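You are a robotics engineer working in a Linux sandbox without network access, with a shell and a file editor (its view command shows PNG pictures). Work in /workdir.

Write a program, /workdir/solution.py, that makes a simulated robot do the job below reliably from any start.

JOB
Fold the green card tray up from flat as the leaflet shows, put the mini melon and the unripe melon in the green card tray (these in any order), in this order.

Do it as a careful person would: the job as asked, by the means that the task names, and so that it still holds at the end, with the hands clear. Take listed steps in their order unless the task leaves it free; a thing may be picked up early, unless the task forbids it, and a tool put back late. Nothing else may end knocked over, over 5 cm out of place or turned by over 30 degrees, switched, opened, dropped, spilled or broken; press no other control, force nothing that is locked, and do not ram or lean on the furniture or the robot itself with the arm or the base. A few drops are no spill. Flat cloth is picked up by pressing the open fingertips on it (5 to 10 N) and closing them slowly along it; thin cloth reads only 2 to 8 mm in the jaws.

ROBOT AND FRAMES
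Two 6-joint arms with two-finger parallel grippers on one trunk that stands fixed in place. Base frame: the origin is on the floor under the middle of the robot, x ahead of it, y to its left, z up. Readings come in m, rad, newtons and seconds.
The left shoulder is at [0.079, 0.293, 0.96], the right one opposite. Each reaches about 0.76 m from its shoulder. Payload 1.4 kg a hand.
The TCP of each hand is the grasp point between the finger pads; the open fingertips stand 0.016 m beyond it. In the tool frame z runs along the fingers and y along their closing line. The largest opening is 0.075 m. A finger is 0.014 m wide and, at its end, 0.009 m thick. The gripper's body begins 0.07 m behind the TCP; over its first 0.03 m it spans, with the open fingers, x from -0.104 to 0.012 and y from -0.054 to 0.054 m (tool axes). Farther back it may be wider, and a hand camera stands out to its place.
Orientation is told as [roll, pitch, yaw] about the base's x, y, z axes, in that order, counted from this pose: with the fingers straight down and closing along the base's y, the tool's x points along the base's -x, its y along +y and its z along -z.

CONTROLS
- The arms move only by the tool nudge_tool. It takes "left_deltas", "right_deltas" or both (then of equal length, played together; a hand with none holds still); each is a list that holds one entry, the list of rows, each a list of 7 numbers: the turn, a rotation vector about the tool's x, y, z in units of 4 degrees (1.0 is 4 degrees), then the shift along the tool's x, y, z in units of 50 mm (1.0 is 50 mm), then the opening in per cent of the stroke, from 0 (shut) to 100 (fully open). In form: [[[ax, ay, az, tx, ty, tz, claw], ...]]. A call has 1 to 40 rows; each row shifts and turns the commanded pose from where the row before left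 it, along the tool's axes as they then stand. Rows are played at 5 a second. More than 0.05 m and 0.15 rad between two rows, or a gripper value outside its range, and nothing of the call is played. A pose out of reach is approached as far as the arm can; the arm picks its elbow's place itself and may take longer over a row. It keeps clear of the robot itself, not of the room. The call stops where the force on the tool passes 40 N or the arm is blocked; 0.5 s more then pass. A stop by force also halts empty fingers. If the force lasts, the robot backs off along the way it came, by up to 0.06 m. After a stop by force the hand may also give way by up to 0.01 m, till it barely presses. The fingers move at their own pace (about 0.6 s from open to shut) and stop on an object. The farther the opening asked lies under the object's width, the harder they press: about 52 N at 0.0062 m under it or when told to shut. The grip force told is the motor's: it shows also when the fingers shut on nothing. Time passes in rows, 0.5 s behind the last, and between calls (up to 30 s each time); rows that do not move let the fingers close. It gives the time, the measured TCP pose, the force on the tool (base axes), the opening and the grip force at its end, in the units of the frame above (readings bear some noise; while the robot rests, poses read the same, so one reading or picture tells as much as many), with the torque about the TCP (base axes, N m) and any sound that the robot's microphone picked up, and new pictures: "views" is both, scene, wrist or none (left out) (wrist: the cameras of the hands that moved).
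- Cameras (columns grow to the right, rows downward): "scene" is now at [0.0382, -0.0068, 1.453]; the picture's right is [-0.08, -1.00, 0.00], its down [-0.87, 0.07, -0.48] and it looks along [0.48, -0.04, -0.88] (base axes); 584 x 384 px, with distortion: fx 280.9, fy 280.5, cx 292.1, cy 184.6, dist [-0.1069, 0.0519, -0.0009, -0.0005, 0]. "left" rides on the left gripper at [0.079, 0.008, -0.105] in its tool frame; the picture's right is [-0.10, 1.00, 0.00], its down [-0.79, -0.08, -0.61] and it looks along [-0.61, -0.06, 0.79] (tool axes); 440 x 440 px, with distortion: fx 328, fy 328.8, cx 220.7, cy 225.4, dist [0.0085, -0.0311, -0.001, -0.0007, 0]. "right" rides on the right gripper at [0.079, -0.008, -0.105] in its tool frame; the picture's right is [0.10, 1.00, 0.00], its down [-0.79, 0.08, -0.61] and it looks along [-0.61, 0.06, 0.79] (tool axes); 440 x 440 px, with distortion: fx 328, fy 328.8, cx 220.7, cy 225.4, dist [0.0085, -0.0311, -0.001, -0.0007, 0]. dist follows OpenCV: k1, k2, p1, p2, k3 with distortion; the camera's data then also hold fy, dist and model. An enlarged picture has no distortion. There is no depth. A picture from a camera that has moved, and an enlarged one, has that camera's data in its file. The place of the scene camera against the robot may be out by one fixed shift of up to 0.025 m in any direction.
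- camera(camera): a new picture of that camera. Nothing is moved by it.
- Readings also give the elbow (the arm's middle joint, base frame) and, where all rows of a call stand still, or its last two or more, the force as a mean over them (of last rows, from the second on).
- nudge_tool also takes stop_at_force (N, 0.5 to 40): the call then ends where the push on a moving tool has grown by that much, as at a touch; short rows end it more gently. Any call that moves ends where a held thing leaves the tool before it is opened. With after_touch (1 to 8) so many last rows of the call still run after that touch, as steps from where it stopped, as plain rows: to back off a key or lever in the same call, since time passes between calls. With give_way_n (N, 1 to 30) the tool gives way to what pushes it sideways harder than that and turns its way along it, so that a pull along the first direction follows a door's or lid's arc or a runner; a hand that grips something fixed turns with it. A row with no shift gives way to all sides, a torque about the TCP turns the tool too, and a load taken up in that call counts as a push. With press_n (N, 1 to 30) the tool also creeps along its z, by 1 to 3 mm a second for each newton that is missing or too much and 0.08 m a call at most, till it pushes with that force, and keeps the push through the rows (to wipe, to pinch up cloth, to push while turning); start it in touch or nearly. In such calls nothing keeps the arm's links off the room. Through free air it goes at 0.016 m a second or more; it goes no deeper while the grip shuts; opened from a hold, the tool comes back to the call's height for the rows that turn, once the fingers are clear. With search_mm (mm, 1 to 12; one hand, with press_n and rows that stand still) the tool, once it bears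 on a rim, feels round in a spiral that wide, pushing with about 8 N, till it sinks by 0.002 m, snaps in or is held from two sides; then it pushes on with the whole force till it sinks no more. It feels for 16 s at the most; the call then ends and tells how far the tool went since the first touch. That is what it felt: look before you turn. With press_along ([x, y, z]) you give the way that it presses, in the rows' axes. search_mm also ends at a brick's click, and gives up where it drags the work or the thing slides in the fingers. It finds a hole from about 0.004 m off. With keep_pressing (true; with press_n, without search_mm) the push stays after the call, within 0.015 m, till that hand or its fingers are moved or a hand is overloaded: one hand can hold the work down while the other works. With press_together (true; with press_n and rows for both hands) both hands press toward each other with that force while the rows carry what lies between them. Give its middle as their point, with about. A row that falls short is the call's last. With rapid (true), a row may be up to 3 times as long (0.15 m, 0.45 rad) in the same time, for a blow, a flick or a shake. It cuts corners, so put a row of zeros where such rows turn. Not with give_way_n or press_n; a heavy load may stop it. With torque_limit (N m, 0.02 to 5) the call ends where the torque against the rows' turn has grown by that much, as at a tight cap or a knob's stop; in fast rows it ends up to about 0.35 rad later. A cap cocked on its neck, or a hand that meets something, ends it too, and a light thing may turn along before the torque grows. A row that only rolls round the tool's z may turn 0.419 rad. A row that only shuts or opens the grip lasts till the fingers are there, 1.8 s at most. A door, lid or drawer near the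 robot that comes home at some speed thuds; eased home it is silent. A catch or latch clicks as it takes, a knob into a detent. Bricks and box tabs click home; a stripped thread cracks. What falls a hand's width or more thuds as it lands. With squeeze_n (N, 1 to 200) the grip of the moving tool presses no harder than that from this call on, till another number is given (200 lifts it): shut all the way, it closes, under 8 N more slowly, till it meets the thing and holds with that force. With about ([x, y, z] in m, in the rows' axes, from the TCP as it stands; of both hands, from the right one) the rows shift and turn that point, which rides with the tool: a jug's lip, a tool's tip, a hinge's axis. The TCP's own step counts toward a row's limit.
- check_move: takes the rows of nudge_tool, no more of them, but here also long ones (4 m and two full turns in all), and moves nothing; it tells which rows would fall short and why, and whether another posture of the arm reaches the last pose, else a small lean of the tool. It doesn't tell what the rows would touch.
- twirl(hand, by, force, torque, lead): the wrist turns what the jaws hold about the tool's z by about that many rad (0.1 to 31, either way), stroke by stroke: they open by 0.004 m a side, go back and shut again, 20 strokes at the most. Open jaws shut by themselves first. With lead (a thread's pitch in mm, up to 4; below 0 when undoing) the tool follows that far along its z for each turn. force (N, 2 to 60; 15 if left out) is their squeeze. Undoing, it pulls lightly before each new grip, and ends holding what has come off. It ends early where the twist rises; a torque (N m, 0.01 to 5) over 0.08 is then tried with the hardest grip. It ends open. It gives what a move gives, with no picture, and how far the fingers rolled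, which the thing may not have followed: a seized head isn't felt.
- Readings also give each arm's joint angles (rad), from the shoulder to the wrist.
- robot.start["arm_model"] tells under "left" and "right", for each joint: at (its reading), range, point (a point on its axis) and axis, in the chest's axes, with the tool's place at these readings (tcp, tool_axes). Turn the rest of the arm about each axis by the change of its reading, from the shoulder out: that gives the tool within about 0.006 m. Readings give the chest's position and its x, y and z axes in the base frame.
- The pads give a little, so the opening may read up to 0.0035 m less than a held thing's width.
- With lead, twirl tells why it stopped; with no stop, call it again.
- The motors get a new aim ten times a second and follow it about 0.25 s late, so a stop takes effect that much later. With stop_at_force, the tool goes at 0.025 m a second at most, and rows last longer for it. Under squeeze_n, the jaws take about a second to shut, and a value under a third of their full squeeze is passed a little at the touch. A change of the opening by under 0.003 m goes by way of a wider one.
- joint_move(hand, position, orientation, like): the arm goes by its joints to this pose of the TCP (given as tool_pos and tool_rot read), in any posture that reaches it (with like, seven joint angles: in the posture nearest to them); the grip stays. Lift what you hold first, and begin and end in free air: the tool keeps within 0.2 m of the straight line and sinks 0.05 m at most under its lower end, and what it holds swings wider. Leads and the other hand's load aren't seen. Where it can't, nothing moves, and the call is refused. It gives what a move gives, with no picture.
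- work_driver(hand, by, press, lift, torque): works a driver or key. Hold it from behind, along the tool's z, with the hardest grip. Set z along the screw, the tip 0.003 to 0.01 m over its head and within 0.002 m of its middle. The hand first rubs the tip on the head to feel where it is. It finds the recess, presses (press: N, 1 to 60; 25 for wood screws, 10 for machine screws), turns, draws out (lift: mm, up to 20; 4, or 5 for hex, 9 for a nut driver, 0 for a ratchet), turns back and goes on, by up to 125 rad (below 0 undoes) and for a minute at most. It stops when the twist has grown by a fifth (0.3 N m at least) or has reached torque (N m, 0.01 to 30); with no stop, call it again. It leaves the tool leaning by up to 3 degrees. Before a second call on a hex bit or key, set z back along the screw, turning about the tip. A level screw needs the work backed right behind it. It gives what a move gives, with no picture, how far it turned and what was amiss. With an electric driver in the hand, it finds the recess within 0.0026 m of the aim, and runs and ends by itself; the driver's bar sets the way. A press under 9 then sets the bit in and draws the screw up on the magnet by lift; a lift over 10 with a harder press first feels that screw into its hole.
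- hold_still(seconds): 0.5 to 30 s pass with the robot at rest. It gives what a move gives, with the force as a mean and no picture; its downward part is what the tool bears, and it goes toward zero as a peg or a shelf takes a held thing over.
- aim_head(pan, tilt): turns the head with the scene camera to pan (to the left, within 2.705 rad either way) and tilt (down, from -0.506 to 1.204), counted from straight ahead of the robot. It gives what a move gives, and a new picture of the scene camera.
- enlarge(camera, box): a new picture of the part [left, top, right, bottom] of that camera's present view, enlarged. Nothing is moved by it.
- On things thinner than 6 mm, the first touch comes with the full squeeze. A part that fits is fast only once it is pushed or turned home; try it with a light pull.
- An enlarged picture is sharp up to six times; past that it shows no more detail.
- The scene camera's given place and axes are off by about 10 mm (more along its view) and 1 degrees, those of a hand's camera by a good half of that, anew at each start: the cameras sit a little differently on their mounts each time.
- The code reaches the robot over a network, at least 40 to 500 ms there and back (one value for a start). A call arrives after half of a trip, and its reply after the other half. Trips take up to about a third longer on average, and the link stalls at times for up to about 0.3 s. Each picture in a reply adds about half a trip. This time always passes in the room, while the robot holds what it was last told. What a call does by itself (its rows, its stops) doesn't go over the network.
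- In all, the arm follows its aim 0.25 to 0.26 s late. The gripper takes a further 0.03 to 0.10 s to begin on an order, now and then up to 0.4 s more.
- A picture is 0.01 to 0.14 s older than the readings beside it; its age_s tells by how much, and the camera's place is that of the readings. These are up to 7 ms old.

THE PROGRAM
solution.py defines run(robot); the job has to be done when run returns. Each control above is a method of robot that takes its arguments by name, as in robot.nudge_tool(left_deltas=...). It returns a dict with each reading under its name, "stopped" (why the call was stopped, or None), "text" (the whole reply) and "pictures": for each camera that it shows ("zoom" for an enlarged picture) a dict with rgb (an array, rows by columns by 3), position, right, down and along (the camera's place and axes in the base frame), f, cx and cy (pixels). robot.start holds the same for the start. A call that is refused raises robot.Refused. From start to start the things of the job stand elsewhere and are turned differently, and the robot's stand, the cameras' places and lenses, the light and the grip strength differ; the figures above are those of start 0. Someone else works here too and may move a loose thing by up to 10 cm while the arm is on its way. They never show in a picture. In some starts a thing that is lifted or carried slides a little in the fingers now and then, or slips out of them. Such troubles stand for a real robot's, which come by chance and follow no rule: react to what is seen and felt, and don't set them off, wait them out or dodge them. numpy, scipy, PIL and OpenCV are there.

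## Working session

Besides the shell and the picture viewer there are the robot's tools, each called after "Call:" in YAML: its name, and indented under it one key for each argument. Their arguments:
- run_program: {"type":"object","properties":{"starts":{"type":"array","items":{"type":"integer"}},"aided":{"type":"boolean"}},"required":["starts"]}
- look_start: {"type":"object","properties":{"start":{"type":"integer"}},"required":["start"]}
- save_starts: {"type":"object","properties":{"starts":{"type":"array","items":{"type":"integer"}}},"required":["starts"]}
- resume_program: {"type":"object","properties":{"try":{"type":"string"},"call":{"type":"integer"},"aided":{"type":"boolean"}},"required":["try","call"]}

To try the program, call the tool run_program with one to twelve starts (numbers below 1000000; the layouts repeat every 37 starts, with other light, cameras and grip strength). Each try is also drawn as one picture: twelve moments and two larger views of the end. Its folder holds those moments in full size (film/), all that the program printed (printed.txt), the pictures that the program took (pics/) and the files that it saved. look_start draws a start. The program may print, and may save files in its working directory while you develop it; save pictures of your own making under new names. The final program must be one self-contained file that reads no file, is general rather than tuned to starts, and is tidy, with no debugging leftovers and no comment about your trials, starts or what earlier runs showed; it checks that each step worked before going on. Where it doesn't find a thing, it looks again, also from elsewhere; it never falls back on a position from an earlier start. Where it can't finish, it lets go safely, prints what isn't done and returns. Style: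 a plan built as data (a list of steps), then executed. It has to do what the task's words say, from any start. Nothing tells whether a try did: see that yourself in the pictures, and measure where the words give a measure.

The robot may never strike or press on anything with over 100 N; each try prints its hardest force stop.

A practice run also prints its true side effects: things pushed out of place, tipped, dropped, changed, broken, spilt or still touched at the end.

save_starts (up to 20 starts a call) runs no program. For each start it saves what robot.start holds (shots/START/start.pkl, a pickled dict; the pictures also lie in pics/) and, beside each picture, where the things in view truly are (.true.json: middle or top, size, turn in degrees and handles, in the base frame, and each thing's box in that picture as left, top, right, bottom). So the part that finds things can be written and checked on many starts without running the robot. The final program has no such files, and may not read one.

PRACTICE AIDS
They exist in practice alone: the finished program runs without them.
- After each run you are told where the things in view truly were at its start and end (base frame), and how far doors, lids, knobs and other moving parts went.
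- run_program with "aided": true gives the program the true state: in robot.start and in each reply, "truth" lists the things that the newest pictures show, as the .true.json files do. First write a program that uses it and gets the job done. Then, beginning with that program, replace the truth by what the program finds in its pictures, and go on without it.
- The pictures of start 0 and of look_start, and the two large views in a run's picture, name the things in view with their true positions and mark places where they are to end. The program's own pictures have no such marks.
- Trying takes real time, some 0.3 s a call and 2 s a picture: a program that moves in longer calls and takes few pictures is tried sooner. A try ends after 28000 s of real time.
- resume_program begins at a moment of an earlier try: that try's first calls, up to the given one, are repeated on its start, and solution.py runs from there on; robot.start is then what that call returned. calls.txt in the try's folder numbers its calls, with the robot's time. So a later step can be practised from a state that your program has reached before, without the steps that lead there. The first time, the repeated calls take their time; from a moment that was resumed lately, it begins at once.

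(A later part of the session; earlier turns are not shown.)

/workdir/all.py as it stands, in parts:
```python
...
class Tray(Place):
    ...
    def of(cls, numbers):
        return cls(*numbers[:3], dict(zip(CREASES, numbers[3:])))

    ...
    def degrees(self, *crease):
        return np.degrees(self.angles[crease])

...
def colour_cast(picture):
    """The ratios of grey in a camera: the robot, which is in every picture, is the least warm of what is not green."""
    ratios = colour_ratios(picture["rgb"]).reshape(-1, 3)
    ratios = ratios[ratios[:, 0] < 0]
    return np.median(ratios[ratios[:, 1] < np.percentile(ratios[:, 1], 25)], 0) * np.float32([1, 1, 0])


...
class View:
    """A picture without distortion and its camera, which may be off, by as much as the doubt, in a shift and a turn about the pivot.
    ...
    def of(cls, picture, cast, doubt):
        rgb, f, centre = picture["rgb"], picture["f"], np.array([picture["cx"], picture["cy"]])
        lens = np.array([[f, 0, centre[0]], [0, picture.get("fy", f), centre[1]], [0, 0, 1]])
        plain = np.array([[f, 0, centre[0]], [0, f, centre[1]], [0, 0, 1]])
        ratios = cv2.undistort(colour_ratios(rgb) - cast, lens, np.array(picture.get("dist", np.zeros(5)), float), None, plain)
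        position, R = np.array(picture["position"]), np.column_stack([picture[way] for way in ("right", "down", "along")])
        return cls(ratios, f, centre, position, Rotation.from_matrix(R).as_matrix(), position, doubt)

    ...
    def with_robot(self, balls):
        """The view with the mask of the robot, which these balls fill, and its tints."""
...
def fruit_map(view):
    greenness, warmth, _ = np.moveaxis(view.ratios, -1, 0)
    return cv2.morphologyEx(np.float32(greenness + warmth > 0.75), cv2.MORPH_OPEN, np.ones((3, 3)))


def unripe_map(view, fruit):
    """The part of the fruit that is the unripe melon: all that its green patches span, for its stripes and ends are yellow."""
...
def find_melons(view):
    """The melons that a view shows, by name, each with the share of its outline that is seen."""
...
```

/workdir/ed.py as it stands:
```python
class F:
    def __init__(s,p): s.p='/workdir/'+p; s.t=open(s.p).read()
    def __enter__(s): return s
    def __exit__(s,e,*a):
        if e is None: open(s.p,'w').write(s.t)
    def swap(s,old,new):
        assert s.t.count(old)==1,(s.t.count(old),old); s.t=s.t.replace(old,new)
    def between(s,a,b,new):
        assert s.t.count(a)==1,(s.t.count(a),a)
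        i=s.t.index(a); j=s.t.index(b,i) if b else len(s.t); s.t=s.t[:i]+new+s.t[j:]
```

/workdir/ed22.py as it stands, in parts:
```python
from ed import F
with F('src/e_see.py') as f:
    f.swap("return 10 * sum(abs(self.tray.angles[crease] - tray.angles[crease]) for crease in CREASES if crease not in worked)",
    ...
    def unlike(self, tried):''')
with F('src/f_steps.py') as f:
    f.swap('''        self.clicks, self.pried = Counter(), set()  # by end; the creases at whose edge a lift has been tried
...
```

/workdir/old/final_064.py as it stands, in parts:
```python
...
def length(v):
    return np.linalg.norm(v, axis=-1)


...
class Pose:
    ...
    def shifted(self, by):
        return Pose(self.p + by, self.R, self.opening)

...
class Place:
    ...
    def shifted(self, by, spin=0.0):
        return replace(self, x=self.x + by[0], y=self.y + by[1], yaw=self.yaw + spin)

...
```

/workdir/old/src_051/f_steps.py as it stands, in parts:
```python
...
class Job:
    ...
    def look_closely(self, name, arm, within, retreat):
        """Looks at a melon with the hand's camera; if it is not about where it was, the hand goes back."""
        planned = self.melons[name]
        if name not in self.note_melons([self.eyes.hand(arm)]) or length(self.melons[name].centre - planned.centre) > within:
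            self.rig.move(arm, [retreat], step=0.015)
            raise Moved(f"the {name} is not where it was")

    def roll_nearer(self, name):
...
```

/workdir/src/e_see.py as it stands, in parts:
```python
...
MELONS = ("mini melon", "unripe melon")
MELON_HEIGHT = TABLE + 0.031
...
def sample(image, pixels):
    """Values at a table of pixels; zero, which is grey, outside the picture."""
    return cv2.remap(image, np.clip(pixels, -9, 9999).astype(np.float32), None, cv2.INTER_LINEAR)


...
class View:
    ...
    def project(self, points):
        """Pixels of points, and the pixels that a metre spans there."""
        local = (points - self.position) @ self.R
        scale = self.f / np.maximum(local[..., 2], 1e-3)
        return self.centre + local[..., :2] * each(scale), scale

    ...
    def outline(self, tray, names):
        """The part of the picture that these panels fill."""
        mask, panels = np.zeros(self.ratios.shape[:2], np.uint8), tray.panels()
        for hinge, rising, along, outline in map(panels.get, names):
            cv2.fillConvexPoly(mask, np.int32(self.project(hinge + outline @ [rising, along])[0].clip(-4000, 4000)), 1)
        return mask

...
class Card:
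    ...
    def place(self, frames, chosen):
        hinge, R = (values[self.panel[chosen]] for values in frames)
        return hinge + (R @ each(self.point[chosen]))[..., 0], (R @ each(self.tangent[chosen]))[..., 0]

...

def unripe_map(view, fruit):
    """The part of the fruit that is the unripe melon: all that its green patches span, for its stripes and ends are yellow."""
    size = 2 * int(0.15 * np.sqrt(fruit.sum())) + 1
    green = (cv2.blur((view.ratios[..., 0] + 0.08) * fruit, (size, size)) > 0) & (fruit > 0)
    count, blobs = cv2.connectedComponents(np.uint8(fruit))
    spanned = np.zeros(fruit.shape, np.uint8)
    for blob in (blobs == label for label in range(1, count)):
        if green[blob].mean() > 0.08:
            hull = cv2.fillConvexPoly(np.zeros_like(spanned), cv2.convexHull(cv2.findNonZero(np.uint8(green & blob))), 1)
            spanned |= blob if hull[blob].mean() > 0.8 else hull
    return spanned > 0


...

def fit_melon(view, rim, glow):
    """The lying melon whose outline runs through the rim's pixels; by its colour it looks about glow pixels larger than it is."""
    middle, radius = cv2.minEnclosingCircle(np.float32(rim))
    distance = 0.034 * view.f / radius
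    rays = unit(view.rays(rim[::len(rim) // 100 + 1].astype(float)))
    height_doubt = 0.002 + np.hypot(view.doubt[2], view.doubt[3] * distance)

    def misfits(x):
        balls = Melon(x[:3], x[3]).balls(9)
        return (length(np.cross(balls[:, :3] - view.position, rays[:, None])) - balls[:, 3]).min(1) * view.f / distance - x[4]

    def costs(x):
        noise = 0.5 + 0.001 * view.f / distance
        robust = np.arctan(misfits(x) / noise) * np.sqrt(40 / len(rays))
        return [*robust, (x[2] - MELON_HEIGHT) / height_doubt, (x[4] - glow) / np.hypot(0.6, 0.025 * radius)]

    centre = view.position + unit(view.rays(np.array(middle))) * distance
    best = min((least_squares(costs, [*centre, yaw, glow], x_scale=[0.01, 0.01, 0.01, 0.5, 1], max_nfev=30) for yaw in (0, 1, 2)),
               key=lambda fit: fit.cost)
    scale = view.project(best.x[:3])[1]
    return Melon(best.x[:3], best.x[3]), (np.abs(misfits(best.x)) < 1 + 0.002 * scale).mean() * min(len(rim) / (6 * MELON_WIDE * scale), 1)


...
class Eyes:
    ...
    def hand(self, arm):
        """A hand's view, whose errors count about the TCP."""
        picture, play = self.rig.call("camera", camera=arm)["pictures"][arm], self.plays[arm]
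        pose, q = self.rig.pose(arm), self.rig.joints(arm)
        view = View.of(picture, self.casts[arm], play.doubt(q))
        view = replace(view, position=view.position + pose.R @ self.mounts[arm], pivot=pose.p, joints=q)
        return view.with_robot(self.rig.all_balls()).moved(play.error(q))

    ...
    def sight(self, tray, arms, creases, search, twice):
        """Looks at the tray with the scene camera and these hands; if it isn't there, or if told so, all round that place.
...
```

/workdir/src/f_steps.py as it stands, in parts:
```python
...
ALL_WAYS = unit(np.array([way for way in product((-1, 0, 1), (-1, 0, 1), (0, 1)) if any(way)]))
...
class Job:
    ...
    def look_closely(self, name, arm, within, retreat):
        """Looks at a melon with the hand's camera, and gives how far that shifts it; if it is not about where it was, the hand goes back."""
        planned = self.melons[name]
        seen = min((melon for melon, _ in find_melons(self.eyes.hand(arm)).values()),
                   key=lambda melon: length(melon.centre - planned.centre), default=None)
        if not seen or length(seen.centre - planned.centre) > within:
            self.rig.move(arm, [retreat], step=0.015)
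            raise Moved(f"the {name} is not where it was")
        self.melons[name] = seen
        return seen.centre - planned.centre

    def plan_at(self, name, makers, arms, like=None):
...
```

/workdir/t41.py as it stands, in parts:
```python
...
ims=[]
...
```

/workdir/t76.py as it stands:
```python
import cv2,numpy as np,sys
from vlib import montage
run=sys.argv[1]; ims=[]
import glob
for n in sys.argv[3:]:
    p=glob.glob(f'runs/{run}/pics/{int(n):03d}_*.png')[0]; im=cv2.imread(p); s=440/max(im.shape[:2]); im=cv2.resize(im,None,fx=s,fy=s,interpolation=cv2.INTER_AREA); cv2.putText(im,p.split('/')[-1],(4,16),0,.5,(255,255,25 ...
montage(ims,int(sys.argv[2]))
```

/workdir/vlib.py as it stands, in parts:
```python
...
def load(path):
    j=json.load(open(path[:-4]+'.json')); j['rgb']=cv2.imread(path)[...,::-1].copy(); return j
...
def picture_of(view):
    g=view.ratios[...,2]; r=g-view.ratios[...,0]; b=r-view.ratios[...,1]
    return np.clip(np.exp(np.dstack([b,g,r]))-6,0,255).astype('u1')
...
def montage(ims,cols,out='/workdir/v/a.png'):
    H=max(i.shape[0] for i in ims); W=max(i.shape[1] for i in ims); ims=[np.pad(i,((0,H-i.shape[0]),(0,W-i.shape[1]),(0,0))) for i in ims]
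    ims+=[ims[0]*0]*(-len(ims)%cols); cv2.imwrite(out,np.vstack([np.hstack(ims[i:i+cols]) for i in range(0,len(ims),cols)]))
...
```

View /workdir/v/a.png

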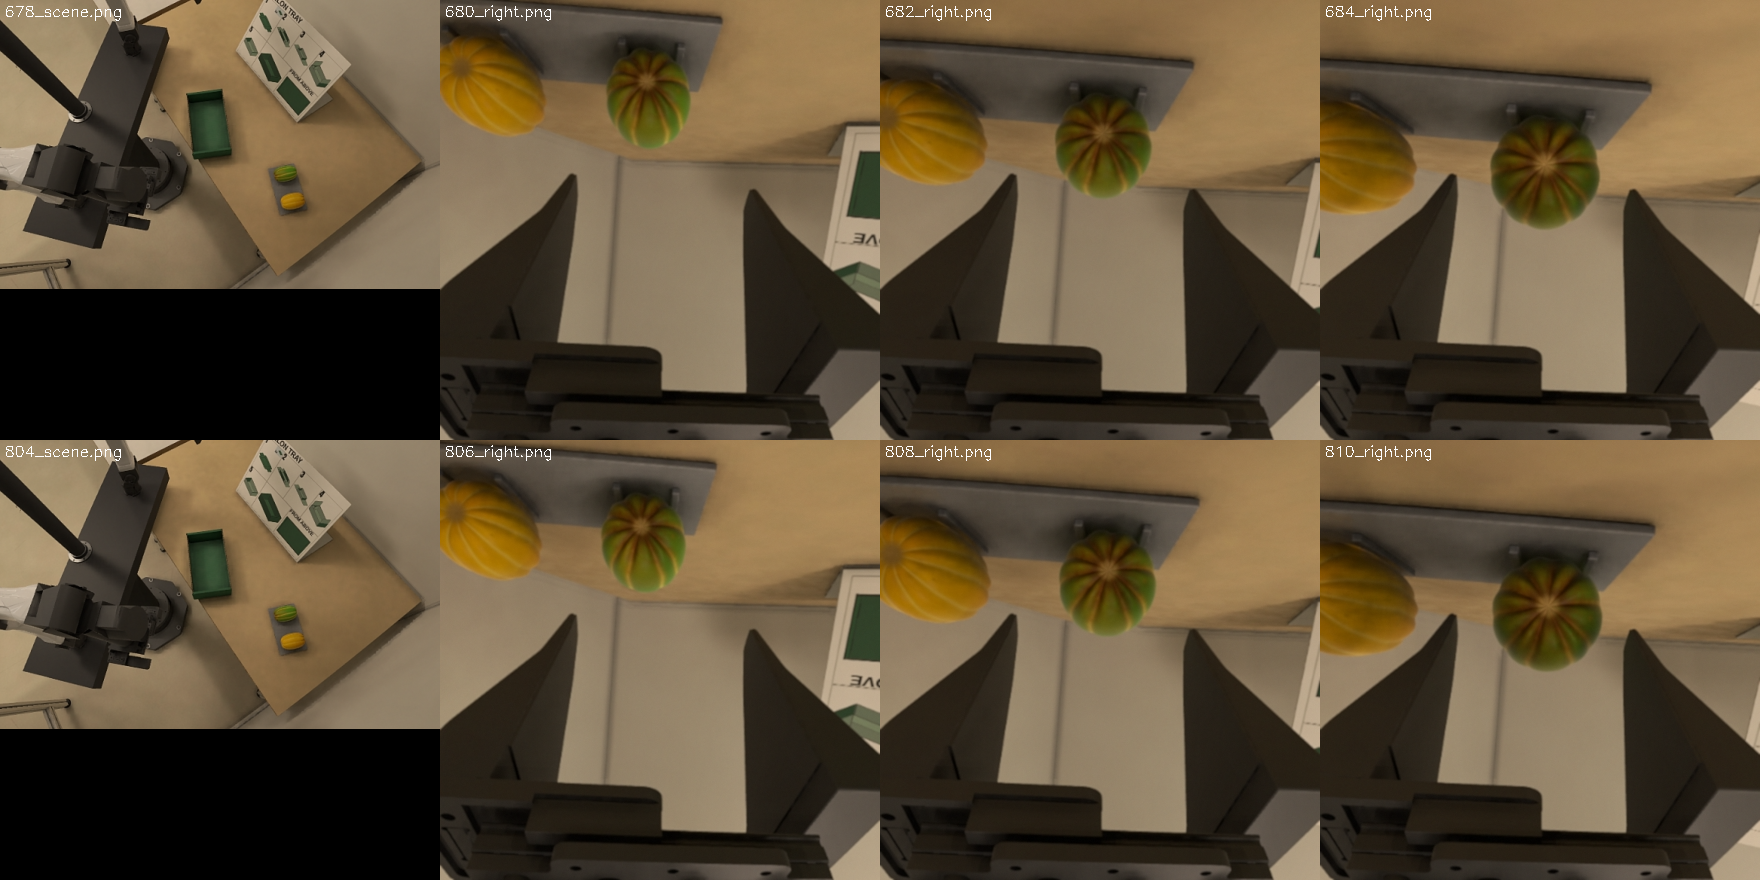

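View /workdir/runs/064_start339/film.png

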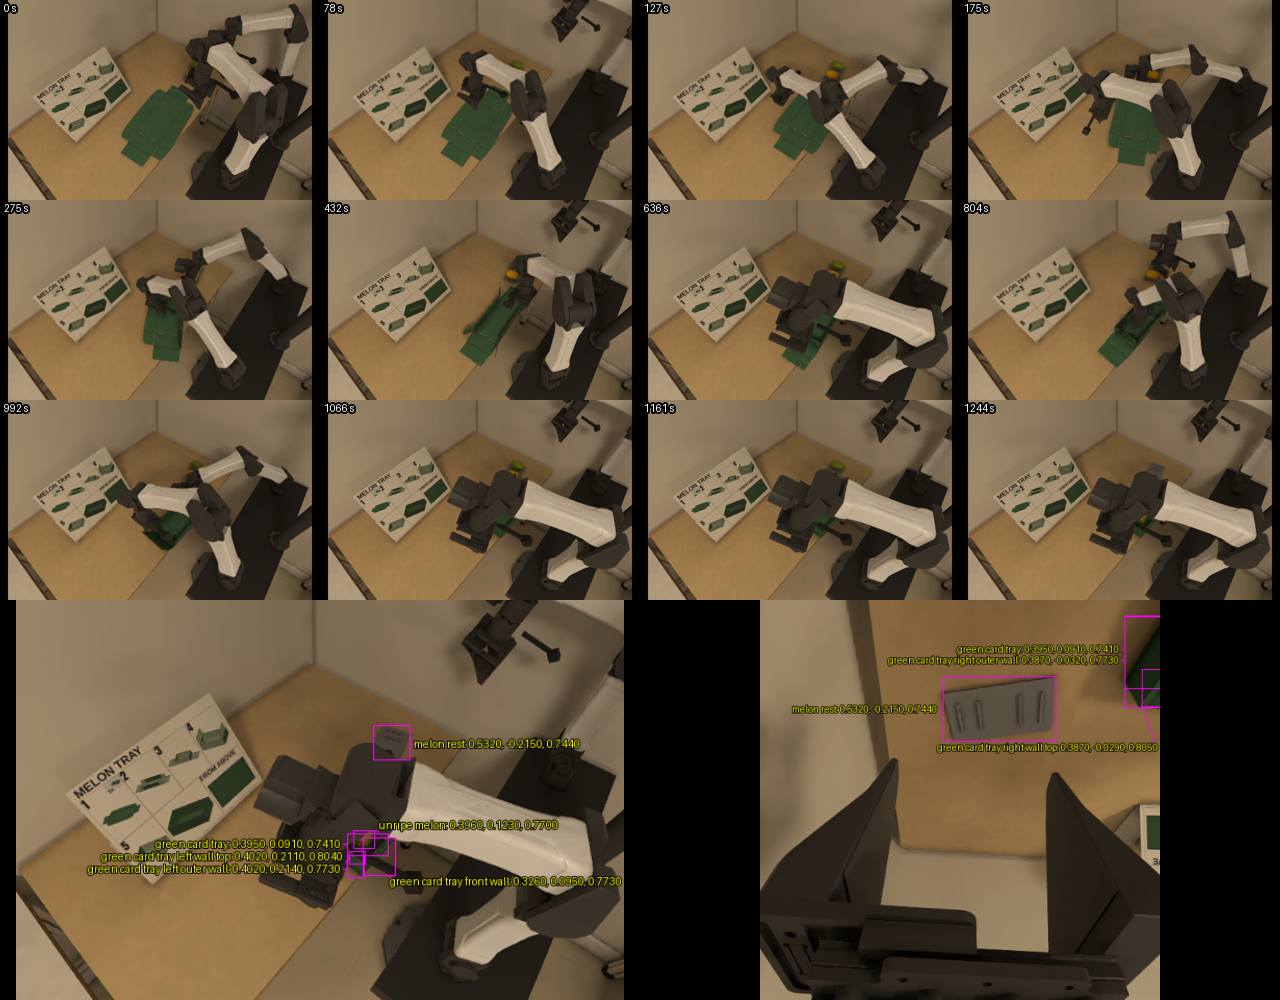

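```bash
cd /workdir && ls runs/064_start339/pics | grep png | tail -16 | tr '\n' ' '; python3 t76.py 064_start339 4 $(ls runs/064_start339/pics | grep png | tail -12 | cut -c1-3 | sed 's/^0*//'); cp v/a.png v/c.png; cat > t79.py <<'E'
from vlib import *
import builtins; pr=builtins.print
d='runs/064_start340/pics/'; cast=colour_cast(load(d+'000_right.png')); pr(cast); ims=[]
for n in (599,601,603,680,682,684,810):
    p=load(d+f'{n}_right.png'); v=View.of(p,cast,np.array([.004]*3+[.02]*3)).with_robot(np.array([[0,0,5,.01]]))
    fruit=fruit_map(v); green=unripe_map(v,fruit)
    pr(n,{k:(m.centre.round(3),round(np.degrees(m.yaw)),round(s,2)) for k,(m,s) in find_melons(v).items()})
    im=picture_of(v); im[(fruit>0)&green]=(0,255,0); im[(fruit>0)&~green]=(0,255,255); ims.append(im)
ims.append(np.clip(cv2.cvtColor((v.ratios[...,0]+v.ratios[...,1])*170,cv2.COLOR_GRAY2BGR),0,255).astype('u1'))
montage(ims,4)
E
python3 t79.py
```

```text
639_right.png 641_right.png 647_right.png 648_zoom.png 659_right.png 660_zoom.png 661_scene.png 662_zoom.png 664_scene.png 666_left.png 668_left.png 670_left.png 672_left.png 673_right.png 674_zoom.png 675_scene.png [-0.107  0.267  0.   ]
599 {'mini melon': (array([ 0.766, -0.156,  0.754]), 28, np.float64(0.95)), 'unripe melon': (array([ 0.723, -0.062,  0.753]), 28, np.float64(0.61))}
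601 {'mini melon': (array([ 0.77 , -0.159,  0.756]), 27, np.float64(0.87)), 'unripe melon': (array([ 0.729, -0.062,  0.754]), 23, np.float64(0.6))}
603 {'mini melon': (array([ 0.77 , -0.158,  0.758]), 24, np.float64(0.69))}
680 {'mini melon': (array([ 0.766, -0.156,  0.754]), 207, np.float64(0.97)), 'unripe melon': (array([ 0.724, -0.062,  0.753]), 29, np.float64(0.62))}
682 {'mini melon': (array([ 0.77 , -0.158,  0.756]), 25, np.float64(0.86)), 'unripe melon': (array([ 0.728, -0.062,  0.754]), 25, np.float64(0.59))}
684 {'mini melon': (array([ 0.77 , -0.16 ,  0.758]), 27, np.float64(0.7))}
810 {'mini melon': (array([ 0.77 , -0.158,  0.758]), 28, np.float64(0.71))}
```

View /workdir/v/a.png

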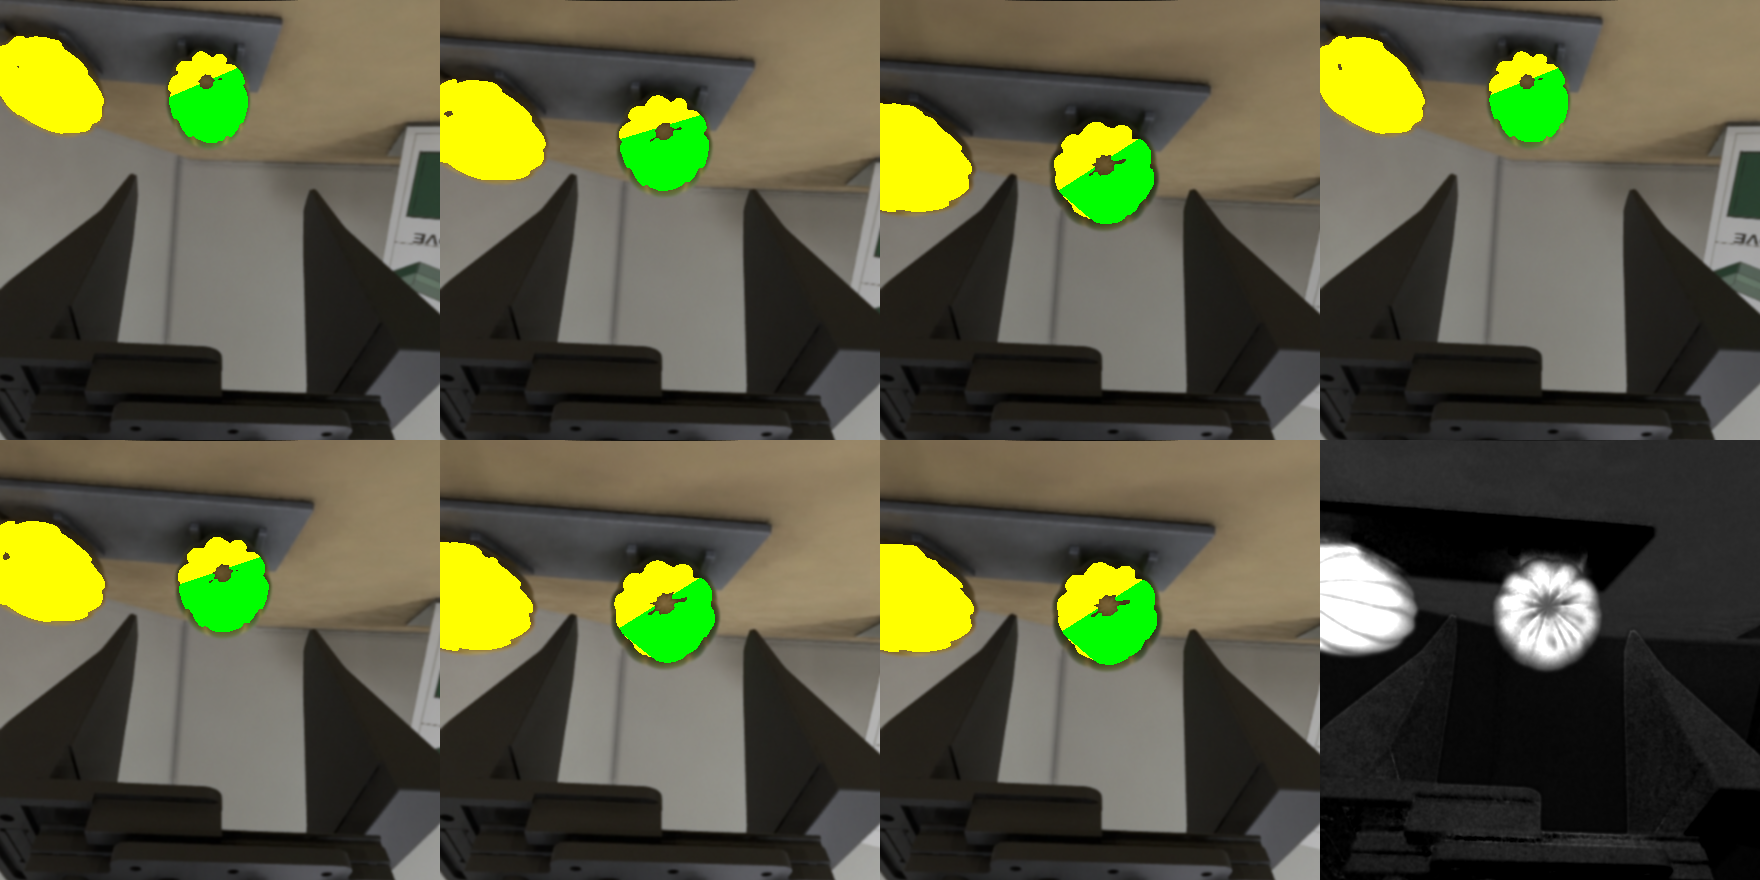

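View /workdir/v/c.png

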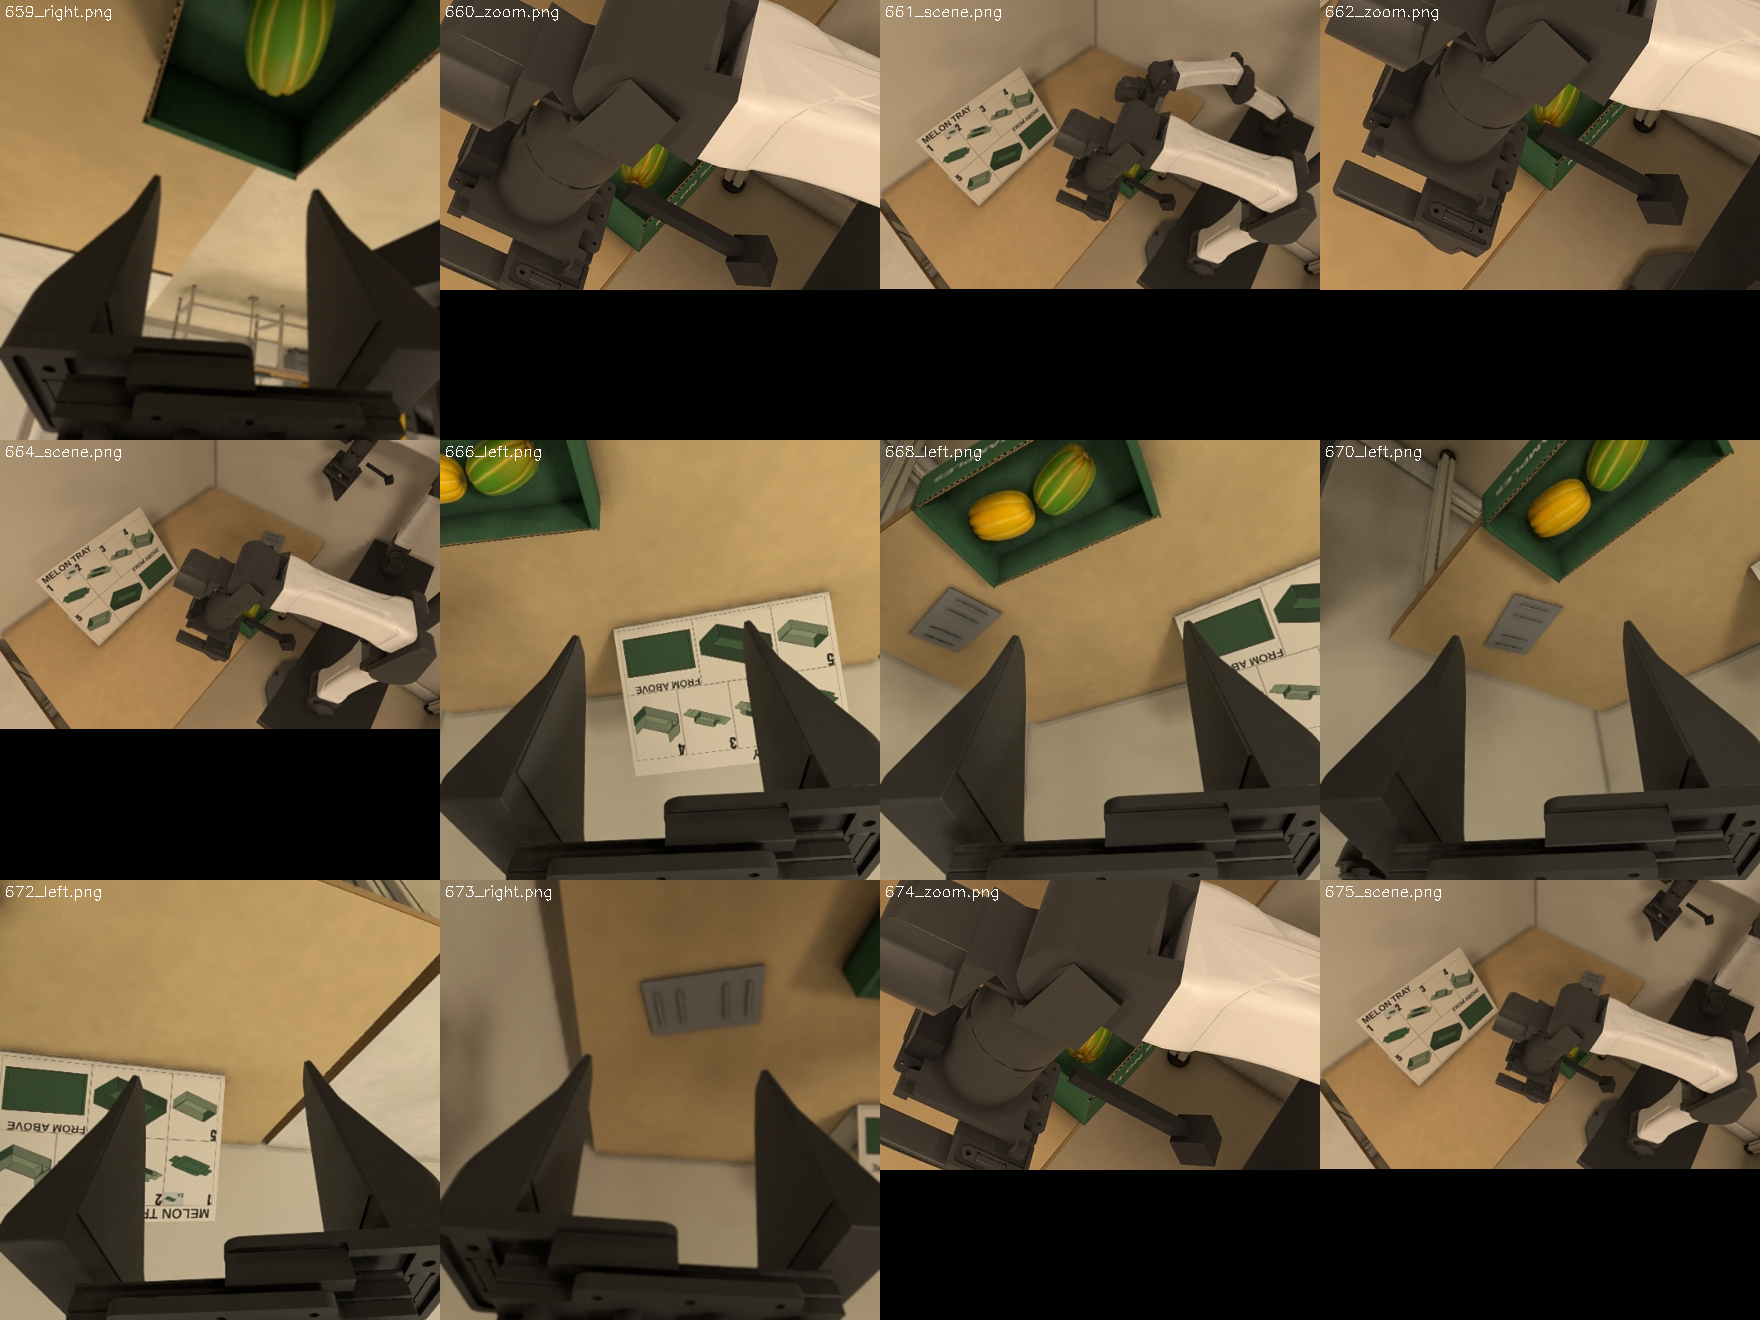

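```bash
cd /workdir && cat > ed23.py <<'E'
from ed import F
with F('src/e_see.py') as f:
    s=open('src/e_see.py').read()
    old=s[s.index("def unripe_map(view, fruit):"):s.index("def fit_melon(view, rim, glow):")]
    f.swap(old,'''def unripe_maps(view, fruit):
    """The part of the fruit that is the unripe melon: all that its green patches span, for its stripes and ends are yellow.
    Seen end on it may look only half green, so the blobs that do are given too."""
    size = 2 * int(0.15 * np.sqrt(fruit.sum())) + 1
    green = (cv2.blur((view.ratios[..., 0] + 0.08) * fruit, (size, size)) > 0) & (fruit > 0)
    count, blobs = cv2.connectedComponents(np.uint8(fruit))
    spanned, half_green = np.zeros((2, *fruit.shape), bool)
    for blob in (blobs == label for label in range(1, count)):
        if green[blob].mean() > 0.08:
            hull = cv2.fillConvexPoly(np.zeros(fruit.shape, np.uint8), cv2.convexHull(cv2.findNonZero(np.uint8(green & blob))), 1) > 0
            spanned |= blob if hull[blob].mean() > 0.8 else hull
            half_green |= blob & (0.35 < hull[blob].mean() <= 0.8)
    return spanned, half_green


def find_melons(view):
    """The melons that a view shows, by name, each with the share of its outline that is seen."""
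    fruit = fruit_map(view)
    green, half_green = unripe_maps(view, fruit)
    blind = np.pad(view.robot[6:-6, 6:-6], 6, constant_values=True)

    def sights(part, glow, least_share):
        outlines, _ = cv2.findContours(np.uint8(part & (fruit > 0)), cv2.RETR_EXTERNAL, cv2.CHAIN_APPROX_NONE)
        hidden = blind | (cv2.dilate(fruit * ~part, np.ones((5, 5))) > 0)
        rims = [outline[~hidden[outline[:, 0, 1], outline[:, 0, 0]], 0] for outline in sorted(outlines, key=cv2.contourArea)[-3:]]
        return [(melon, share) for melon, share in (fit_melon(view, rim, glow) for rim in rims if len(rim) > 16)
                if share > least_share and (np.abs(melon.centre - [0.55, 0, MELON_HEIGHT]) < [0.5, 0.7, 0.045]).all()]

    found = zip(MELONS, (sights(~green, 0.0, 0.45), sights(green, -1.2, 0.45) + sights(half_green, -1.2, 0.75)))
    return {name: max(options, key=lambda sight: sight[1] * view.project(sight[0].centre)[1]) for name, options in found if options}


def fills(view, melon):
    """Whether fruit fills the place where a view should show this melon."""
    return sample(fruit_map(view), view.project(melon.centre + 0.017 * np.array([ALL_WAYS, -ALL_WAYS]))[0]).mean() > 0.8


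''')
with F('src/f_steps.py') as f:
    f.swap('''        """Looks at a melon with the hand's camera, and gives how far that shifts it; if it is not about where it was, the hand goes back."""
        planned = self.melons[name]
        seen = min((melon for melon, _ in find_melons(self.eyes.hand(arm)).values()),
                   key=lambda melon: length(melon.centre - planned.centre), default=None)
''','''        """Looks at a melon with the hand's camera; if it is not about where it was, the hand goes back.
        Where its outline is not made out, it is enough that it fills its place."""
        planned, view = self.melons[name], self.eyes.hand(arm)
        near = [melon for melon, _ in find_melons(view).values() if length(melon.centre - planned.centre) < 0.06]
        seen = min(near or [planned] * int(fills(view, planned)), key=lambda melon: length(melon.centre - planned.centre), default=None)
''')
    f.swap('''        self.melons[name] = seen
        return seen.centre - planned.centre
''','''        self.melons[name] = seen
''')
E
python3 ed23.py; grep -n "look_closely" src/*.py dev.py mock.py | cut -c1-170; grep -n "ALL_WAYS" src/*.py | cut -c1-120
cat > t80.py <<'E'
import os; os.environ['OMP_NUM_THREADS']=os.environ['OPENBLAS_NUM_THREADS']='1'
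from vlib import *
cv2.setNumThreads(1)
import builtins; pr=builtins.print
O={'__name__':'mock'}; exec(compile(open('old/final_064.py').read(),'old','exec'),O)
def one(d):
    casts={c:colour_cast(load(f'{d}/pics/000_{c}.png')) for c in ('left','right','scene')}; out=[]; n=0; fl=[]
    files=sorted(f for f in glob.glob(d+'/pics/*.png') if 'zoom' not in f)
    if '340' in d: files=files[-8:]
    for f in files[:10]*('340' not in d)+files[-26:]:
        c=f.split('_')[-1][:-4]; v=View.of(load(f),casts[c],np.array([.004]*3+[.02]*3)).with_robot(np.array([[0,0,5,.01]]))
        n+=1
        if not unripe_maps(v,fruit_map(v))[1].any(): continue
        a,b=O['find_melons'](v),find_melons(v); F=lambda r:{k[0]:(m.centre.round(3).tolist(),round(np.degrees(m.yaw))%180,round(float(s),2)) for k,(m,s) in r.items()}
        out.append(f"   {f[-13:]} same" if F(a)==F(b) else f"   {f[-13:]} old {F(a)}\n          new {F(b)} fills {[bool(fills(v,b['unripe melon'][0].shifted(s*v.R[:,0]))) for s in (0,.008,.016,.025)]}")
    return f'{d} {n} same {sum("same" in o for o in out)}\n'+''.join(o+'\n' for o in out if 'same' not in o)
from multiprocessing import Pool
for o in Pool(2).imap(one,sorted(glob.glob('runs/064_*'))+sorted(glob.glob('runs/062_*'))): pr(o,end='',flush=True)
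E
time timeout 400 python3 t80.py
```

```text
src/f_steps.py:569:    def look_closely(self, name, arm, within, retreat):
src/f_steps.py:608:        self.look_closely(name, arm, 0.05, lookout)
src/f_steps.py:630:            self.look_closely(name, arm, 0.06 / stage, posture.pose(0))
dev.py:96:    def look_closely(self, name, *a):
dev.py:97:        d = Job.look_closely(self, name, *a); T = TRUE['things']; m = self.melons[name]
src/e_see.py:411:    return sample(fruit_map(view), view.project(melon.centre + 0.017 * np.array([ALL_WAYS, -ALL_WAYS]))
src/f_steps.py:11:ALL_WAYS = unit(np.array([way for way in product((-1, 0, 1), (-1, 0, 1), (0, 1)) if any(way)]))
src/f_steps.py:152:            options = joints_for(arm, chain(arm, way[-1])[0].shifted(0.015 * ALL_WAYS))
runs/064_start334 36 same 2
runs/064_start335 36 same 0
runs/064_start336 36 same 1
runs/064_start337 36 same 0
   471_right.png old {'m': ([0.76, -0.102, 0.773], 14, 1.0), 'u': ([0.741, -0.001, 0.769], 11, 0.69)}
          new {'m': ([0.76, -0.102, 0.773], 14, 1.0), 'u': ([0.732, -0.007, 0.77], 11, 0.95)} fills [True, True, True, False]
   473_right.png old {'m': ([0.759, -0.1, 0.775], 26, 1.0), 'u': ([0.745, 0.005, 0.77], 4, 0.63)}
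          new {'m': ([0.759, -0.1, 0.775], 26, 1.0), 'u': ([0.733, -0.007, 0.771], 17, 0.84)} fills [True, True, True, False]
   475_right.png old {'m': ([0.759, -0.1, 0.776], 31, 1.0), 'u': ([0.743, 0.006, 0.771], 176, 0.66)}
          new {'m': ([0.759, -0.1, 0.776], 31, 1.0), 'u': ([0.746, 0.015, 0.772], 118, 0.75)} fills [True, False, False, False]
   495_right.png old {'m': ([0.422, 0.097, 0.769], 178, 0.47), 'u': ([0.76, 0.001, 0.776], 10, 0.62)}
          new {'m': ([0.422, 0.097, 0.769], 178, 0.47), 'u': ([0.749, 0.002, 0.778], 13, 1.0)} fills [True, True, False, False]
   517_right.png old {'u': ([0.745, -0.078, 0.774], 1, 0.65)}
          new {'u': ([0.748, -0.078, 0.774], 2, 1.0)} fills [True, True, False, False]
   519_right.png old {'u': ([0.747, -0.079, 0.772], 4, 0.62)}
          new {'u': ([0.753, -0.079, 0.772], 9, 1.0)} fills [True, True, False, False]
   521_right.png old {'u': ([0.744, -0.079, 0.774], 4, 0.58)}
          new {'u': ([0.75, -0.078, 0.774], 8, 1.0)} fills [True, True, False, False]
runs/064_start338 36 same 0
runs/064_start339 36 same 2
runs/064_start340 8 same 0
   797_right.png old {'m': ([0.766, -0.155, 0.754], 27, 0.93), 'u': ([0.723, -0.062, 0.753], 28, 0.63)}
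          new {'m': ([0.766, -0.155, 0.754], 27, 0.93), 'u': ([0.729, -0.059, 0.752], 27, 0.99)} fills [True, True, False, False]
   799_right.png old {'m': ([0.77, -0.159, 0.756], 25, 0.86), 'u': ([0.729, -0.062, 0.754], 25, 0.57)}
          new {'m': ([0.77, -0.159, 0.756], 25, 0.86), 'u': ([0.732, -0.061, 0.754], 23, 0.99)} fills [True, True, False, False]
   801_right.png old {'m': ([0.772, -0.16, 0.757], 25, 0.72)}
          new {'m': ([0.772, -0.16, 0.757], 25, 0.72), 'u': ([0.737, -0.058, 0.755], 28, 1.0)} fills [True, True, False, False]
   806_right.png old {'m': ([0.768, -0.156, 0.754], 27, 0.91), 'u': ([0.724, -0.062, 0.753], 28, 0.63)}
          new {'m': ([0.768, -0.156, 0.754], 27, 0.91), 'u': ([0.73, -0.06, 0.753], 26, 1.0)} fills [True, True, False, False]
   808_right.png old {'m': ([0.77, -0.159, 0.756], 26, 0.88), 'u': ([0.73, -0.062, 0.754], 23, 0.61)}
          new {'m': ([0.77, -0.159, 0.756], 26, 0.88), 'u': ([0.733, -0.061, 0.754], 23, 0.99)} fills [True, True, False, False]
   810_right.png old {'m': ([0.77, -0.158, 0.758], 28, 0.71)}
          new {'m': ([0.77, -0.158, 0.758], 28, 0.71), 'u': ([0.736, -0.057, 0.756], 26, 1.0)} fills [True, True, False, False]
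runs/064_start341 36 same 3
runs/064_start342 36 same 2
   489_right.png old {'m': ([0.669, -0.246, 0.756], 2, 1.0), 'u': ([0.662, -0.147, 0.758], 177, 0.71)}
          new {'m': ([0.669, -0.246, 0.756], 2, 1.0), 'u': ([0.66, -0.148, 0.759], 177, 0.85)} fills [True, True, False, False]
runs/064_start343 36 same 1
runs/064_start344 36 same 1
runs/064_start345 36 same 0
runs/062_start322 36 same 5
runs/062_start323 36 same 2
runs/062_start324 36 same 1
runs/062_start325 36 same 4
   519_right.png old {'m': ([0.784, -0.161, 0.785], 71, 1.0), 'u': ([0.692, -0.115, 0.778], 67, 0.74)}
          new {'m': ([0.784, -0.161, 0.785], 71, 1.0), 'u': ([0.691, -0.117, 0.778], 69, 1.0)} fills [True, True, False, False]
   521_right.png old {'m': ([0.782, -0.162, 0.786], 67, 0.96), 'u': ([0.687, -0.129, 0.778], 82, 0.52)}
          new {'m': ([0.782, -0.162, 0.786], 67, 0.96), 'u': ([0.694, -0.111, 0.774], 69, 0.96)} fills [True, True, False, False]
   523_right.png old {'m': ([0.781, -0.16, 0.785], 68, 0.83), 'u': ([0.691, -0.105, 0.774], 53, 0.52)}
          new {'m': ([0.781, -0.16, 0.785], 68, 0.83), 'u': ([0.69, -0.107, 0.774], 57, 0.93)} fills [True, True, True, False]
runs/062_start326 36 same 0
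runs/062_start327 36 same 0
runs/062_start328 36 same 0
runs/062_start329 36 same 3
runs/062_start330 36 same 3
runs/062_start331 36 same 2
runs/062_start332 36 same 3
runs/062_start333 36 same 1
real	0m20.956s
user	0m36.455s
sys	0m1.214s
```

```bash
cd /workdir && grep -l "did not get down" runs/05[5-9]_*/printed.txt runs/06[013]_*/printed.txt; for f in $(grep -l "did not get down" runs/05[89]_*/printed.txt runs/06[013]_*/printed.txt); do echo $f; grep -B5 -A6 "did not get down" $f | cut -c1-150 | grep -E "==|hold|Trouble|SHORT|STOP"; done | head -60
```

```text
(no output)
```

```bash
cd /workdir && grep -c "did not get" runs/0[56]*/printed.txt | grep -v ":0"; sed -n 1,30p dev.py | cut -c1-200 | grep -n "print" ; grep -h "!!" runs/06[013]_*/printed.txt runs/05[89]_*/printed.txt| sort | uniq -c | sort -rn | head -20; cat > t81.py <<'E'
from vlib import *
d='runs/064_start337/pics/'; cast=colour_cast(load(d+'000_right.png')); ims=[];ms=[]
for n in (471,473,475,521):
    p=load(d+f'{n}_right.png'); v=View.of(p,cast,np.array([.004]*3+[.02]*3)).with_robot(np.array([[0,0,5,.01]]))
    fruit=fruit_map(v); green,half=unripe_maps(v,fruit)
    im=picture_of(v); ims.append(im.copy()); im[(fruit>0)&green]=(0,255,0); im[(fruit>0)&~green]=(0,255,255); ms.append(im)
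montage(ims+ms,4)
E
python3 t81.py
```

```text
runs/062_start323/printed.txt:1
runs/062_start328/printed.txt:1
runs/062_start331/printed.txt:1
runs/064_start334/printed.txt:1
runs/064_start338/printed.txt:2
runs/064_start341/printed.txt:1
runs/064_start343/printed.txt:1
2:np.set_printoptions(precision=3, suppress=True, linewidth=170)
3:_print = print
4:def print(*a):
5:    if __name__ == 'mock': return _print(*a)
6:    with open('trace.txt', 'a') as f: _print(*a, file=f)
```

View /workdir/v/a.png

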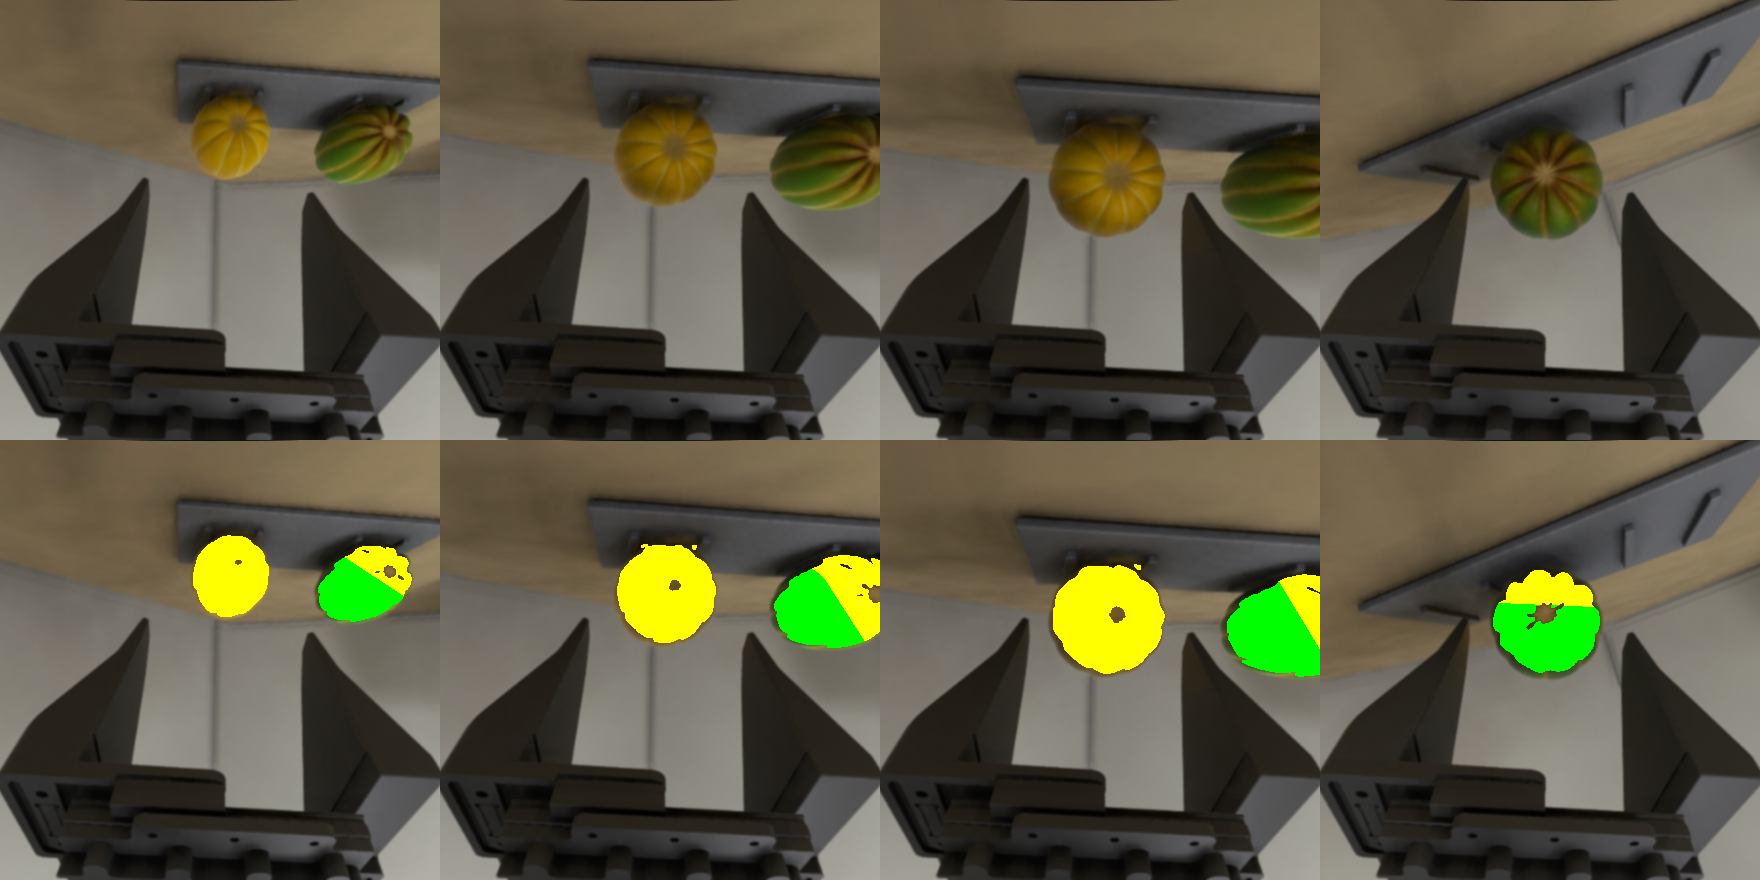

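```bash
cd /workdir && for f in $(grep -l "did not get down" runs/05[5-9]_*/trace.txt runs/06[013]_*/trace.txt); do echo $f; grep -B4 -A7 "did not get down" $f | cut -c1-150 | grep -E "==|hold|Trouble|SHORT|STOP"; done | head -70
```

```text
runs/055_start63/trace.txt
== #36 113s lift the far long wall
   hold [ 86. -24.] posture l at [ 78. 129. -14.] z(0.25,0.10) x-2
Trouble in trying to lift the far long wall: the left hand did not get down to its place
== #63 172s lift the far long wall
   STOP #72 stopped in row 16 (left hand): the arm was blocked; the commanded pose is now the measured
Trouble in trying to lift the far long wall: the left hand was stopped: stopped in row 16 (left hand): the arm was blocked; the commanded pose is now 
   STOP #73 stopped in row 2 (left hand): the arm was blocked; the commanded pose is now the measured 
   STOP #77 stopped in row 16 (left hand): the arm was blocked; the commanded pose is now the measured
runs/058_start215/trace.txt
== #233 483s turn in the near ear of the right end
   hold [-39.  -0.] posture r at [164. -79.  31.] z(-0.17,-0.00) x-164
Trouble in trying to turn in the near ear of the right end: the right hand did not get down to its place
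== #263 526s turn in the near ear of the right end
   hold [ 0. -2.] posture r at [161. -98.  24.] z(-0.32,0.16) x-147
runs/060_start304/trace.txt
== #317 654s turn in the near ear of the left end
   hold [37. -1.] posture l at [-172.  -77.   36.] z(0.32,-0.00) x-17
Trouble in trying to turn in the near ear of the left end: the left hand did not get down to its place
== #343 690s turn in the near ear of the left end
   hold [77. -1.] posture l at [-164. -103.   29.] z(0.00,0.00) x-30
runs/060_start309/trace.txt
== #195 394s turn in the near ear of the left end
   hold [39. -1.] posture l at [-171.  -84.   29.] z(0.32,-0.00) x-33
Trouble in trying to turn in the near ear of the left end: the left hand did not get down to its place
== #221 433s turn in the near ear of the left end
Trouble in trying to turn in the near ear of the left end: the free arm finds no posture for its stroke
== #237 464s square the near ear of the left end
```

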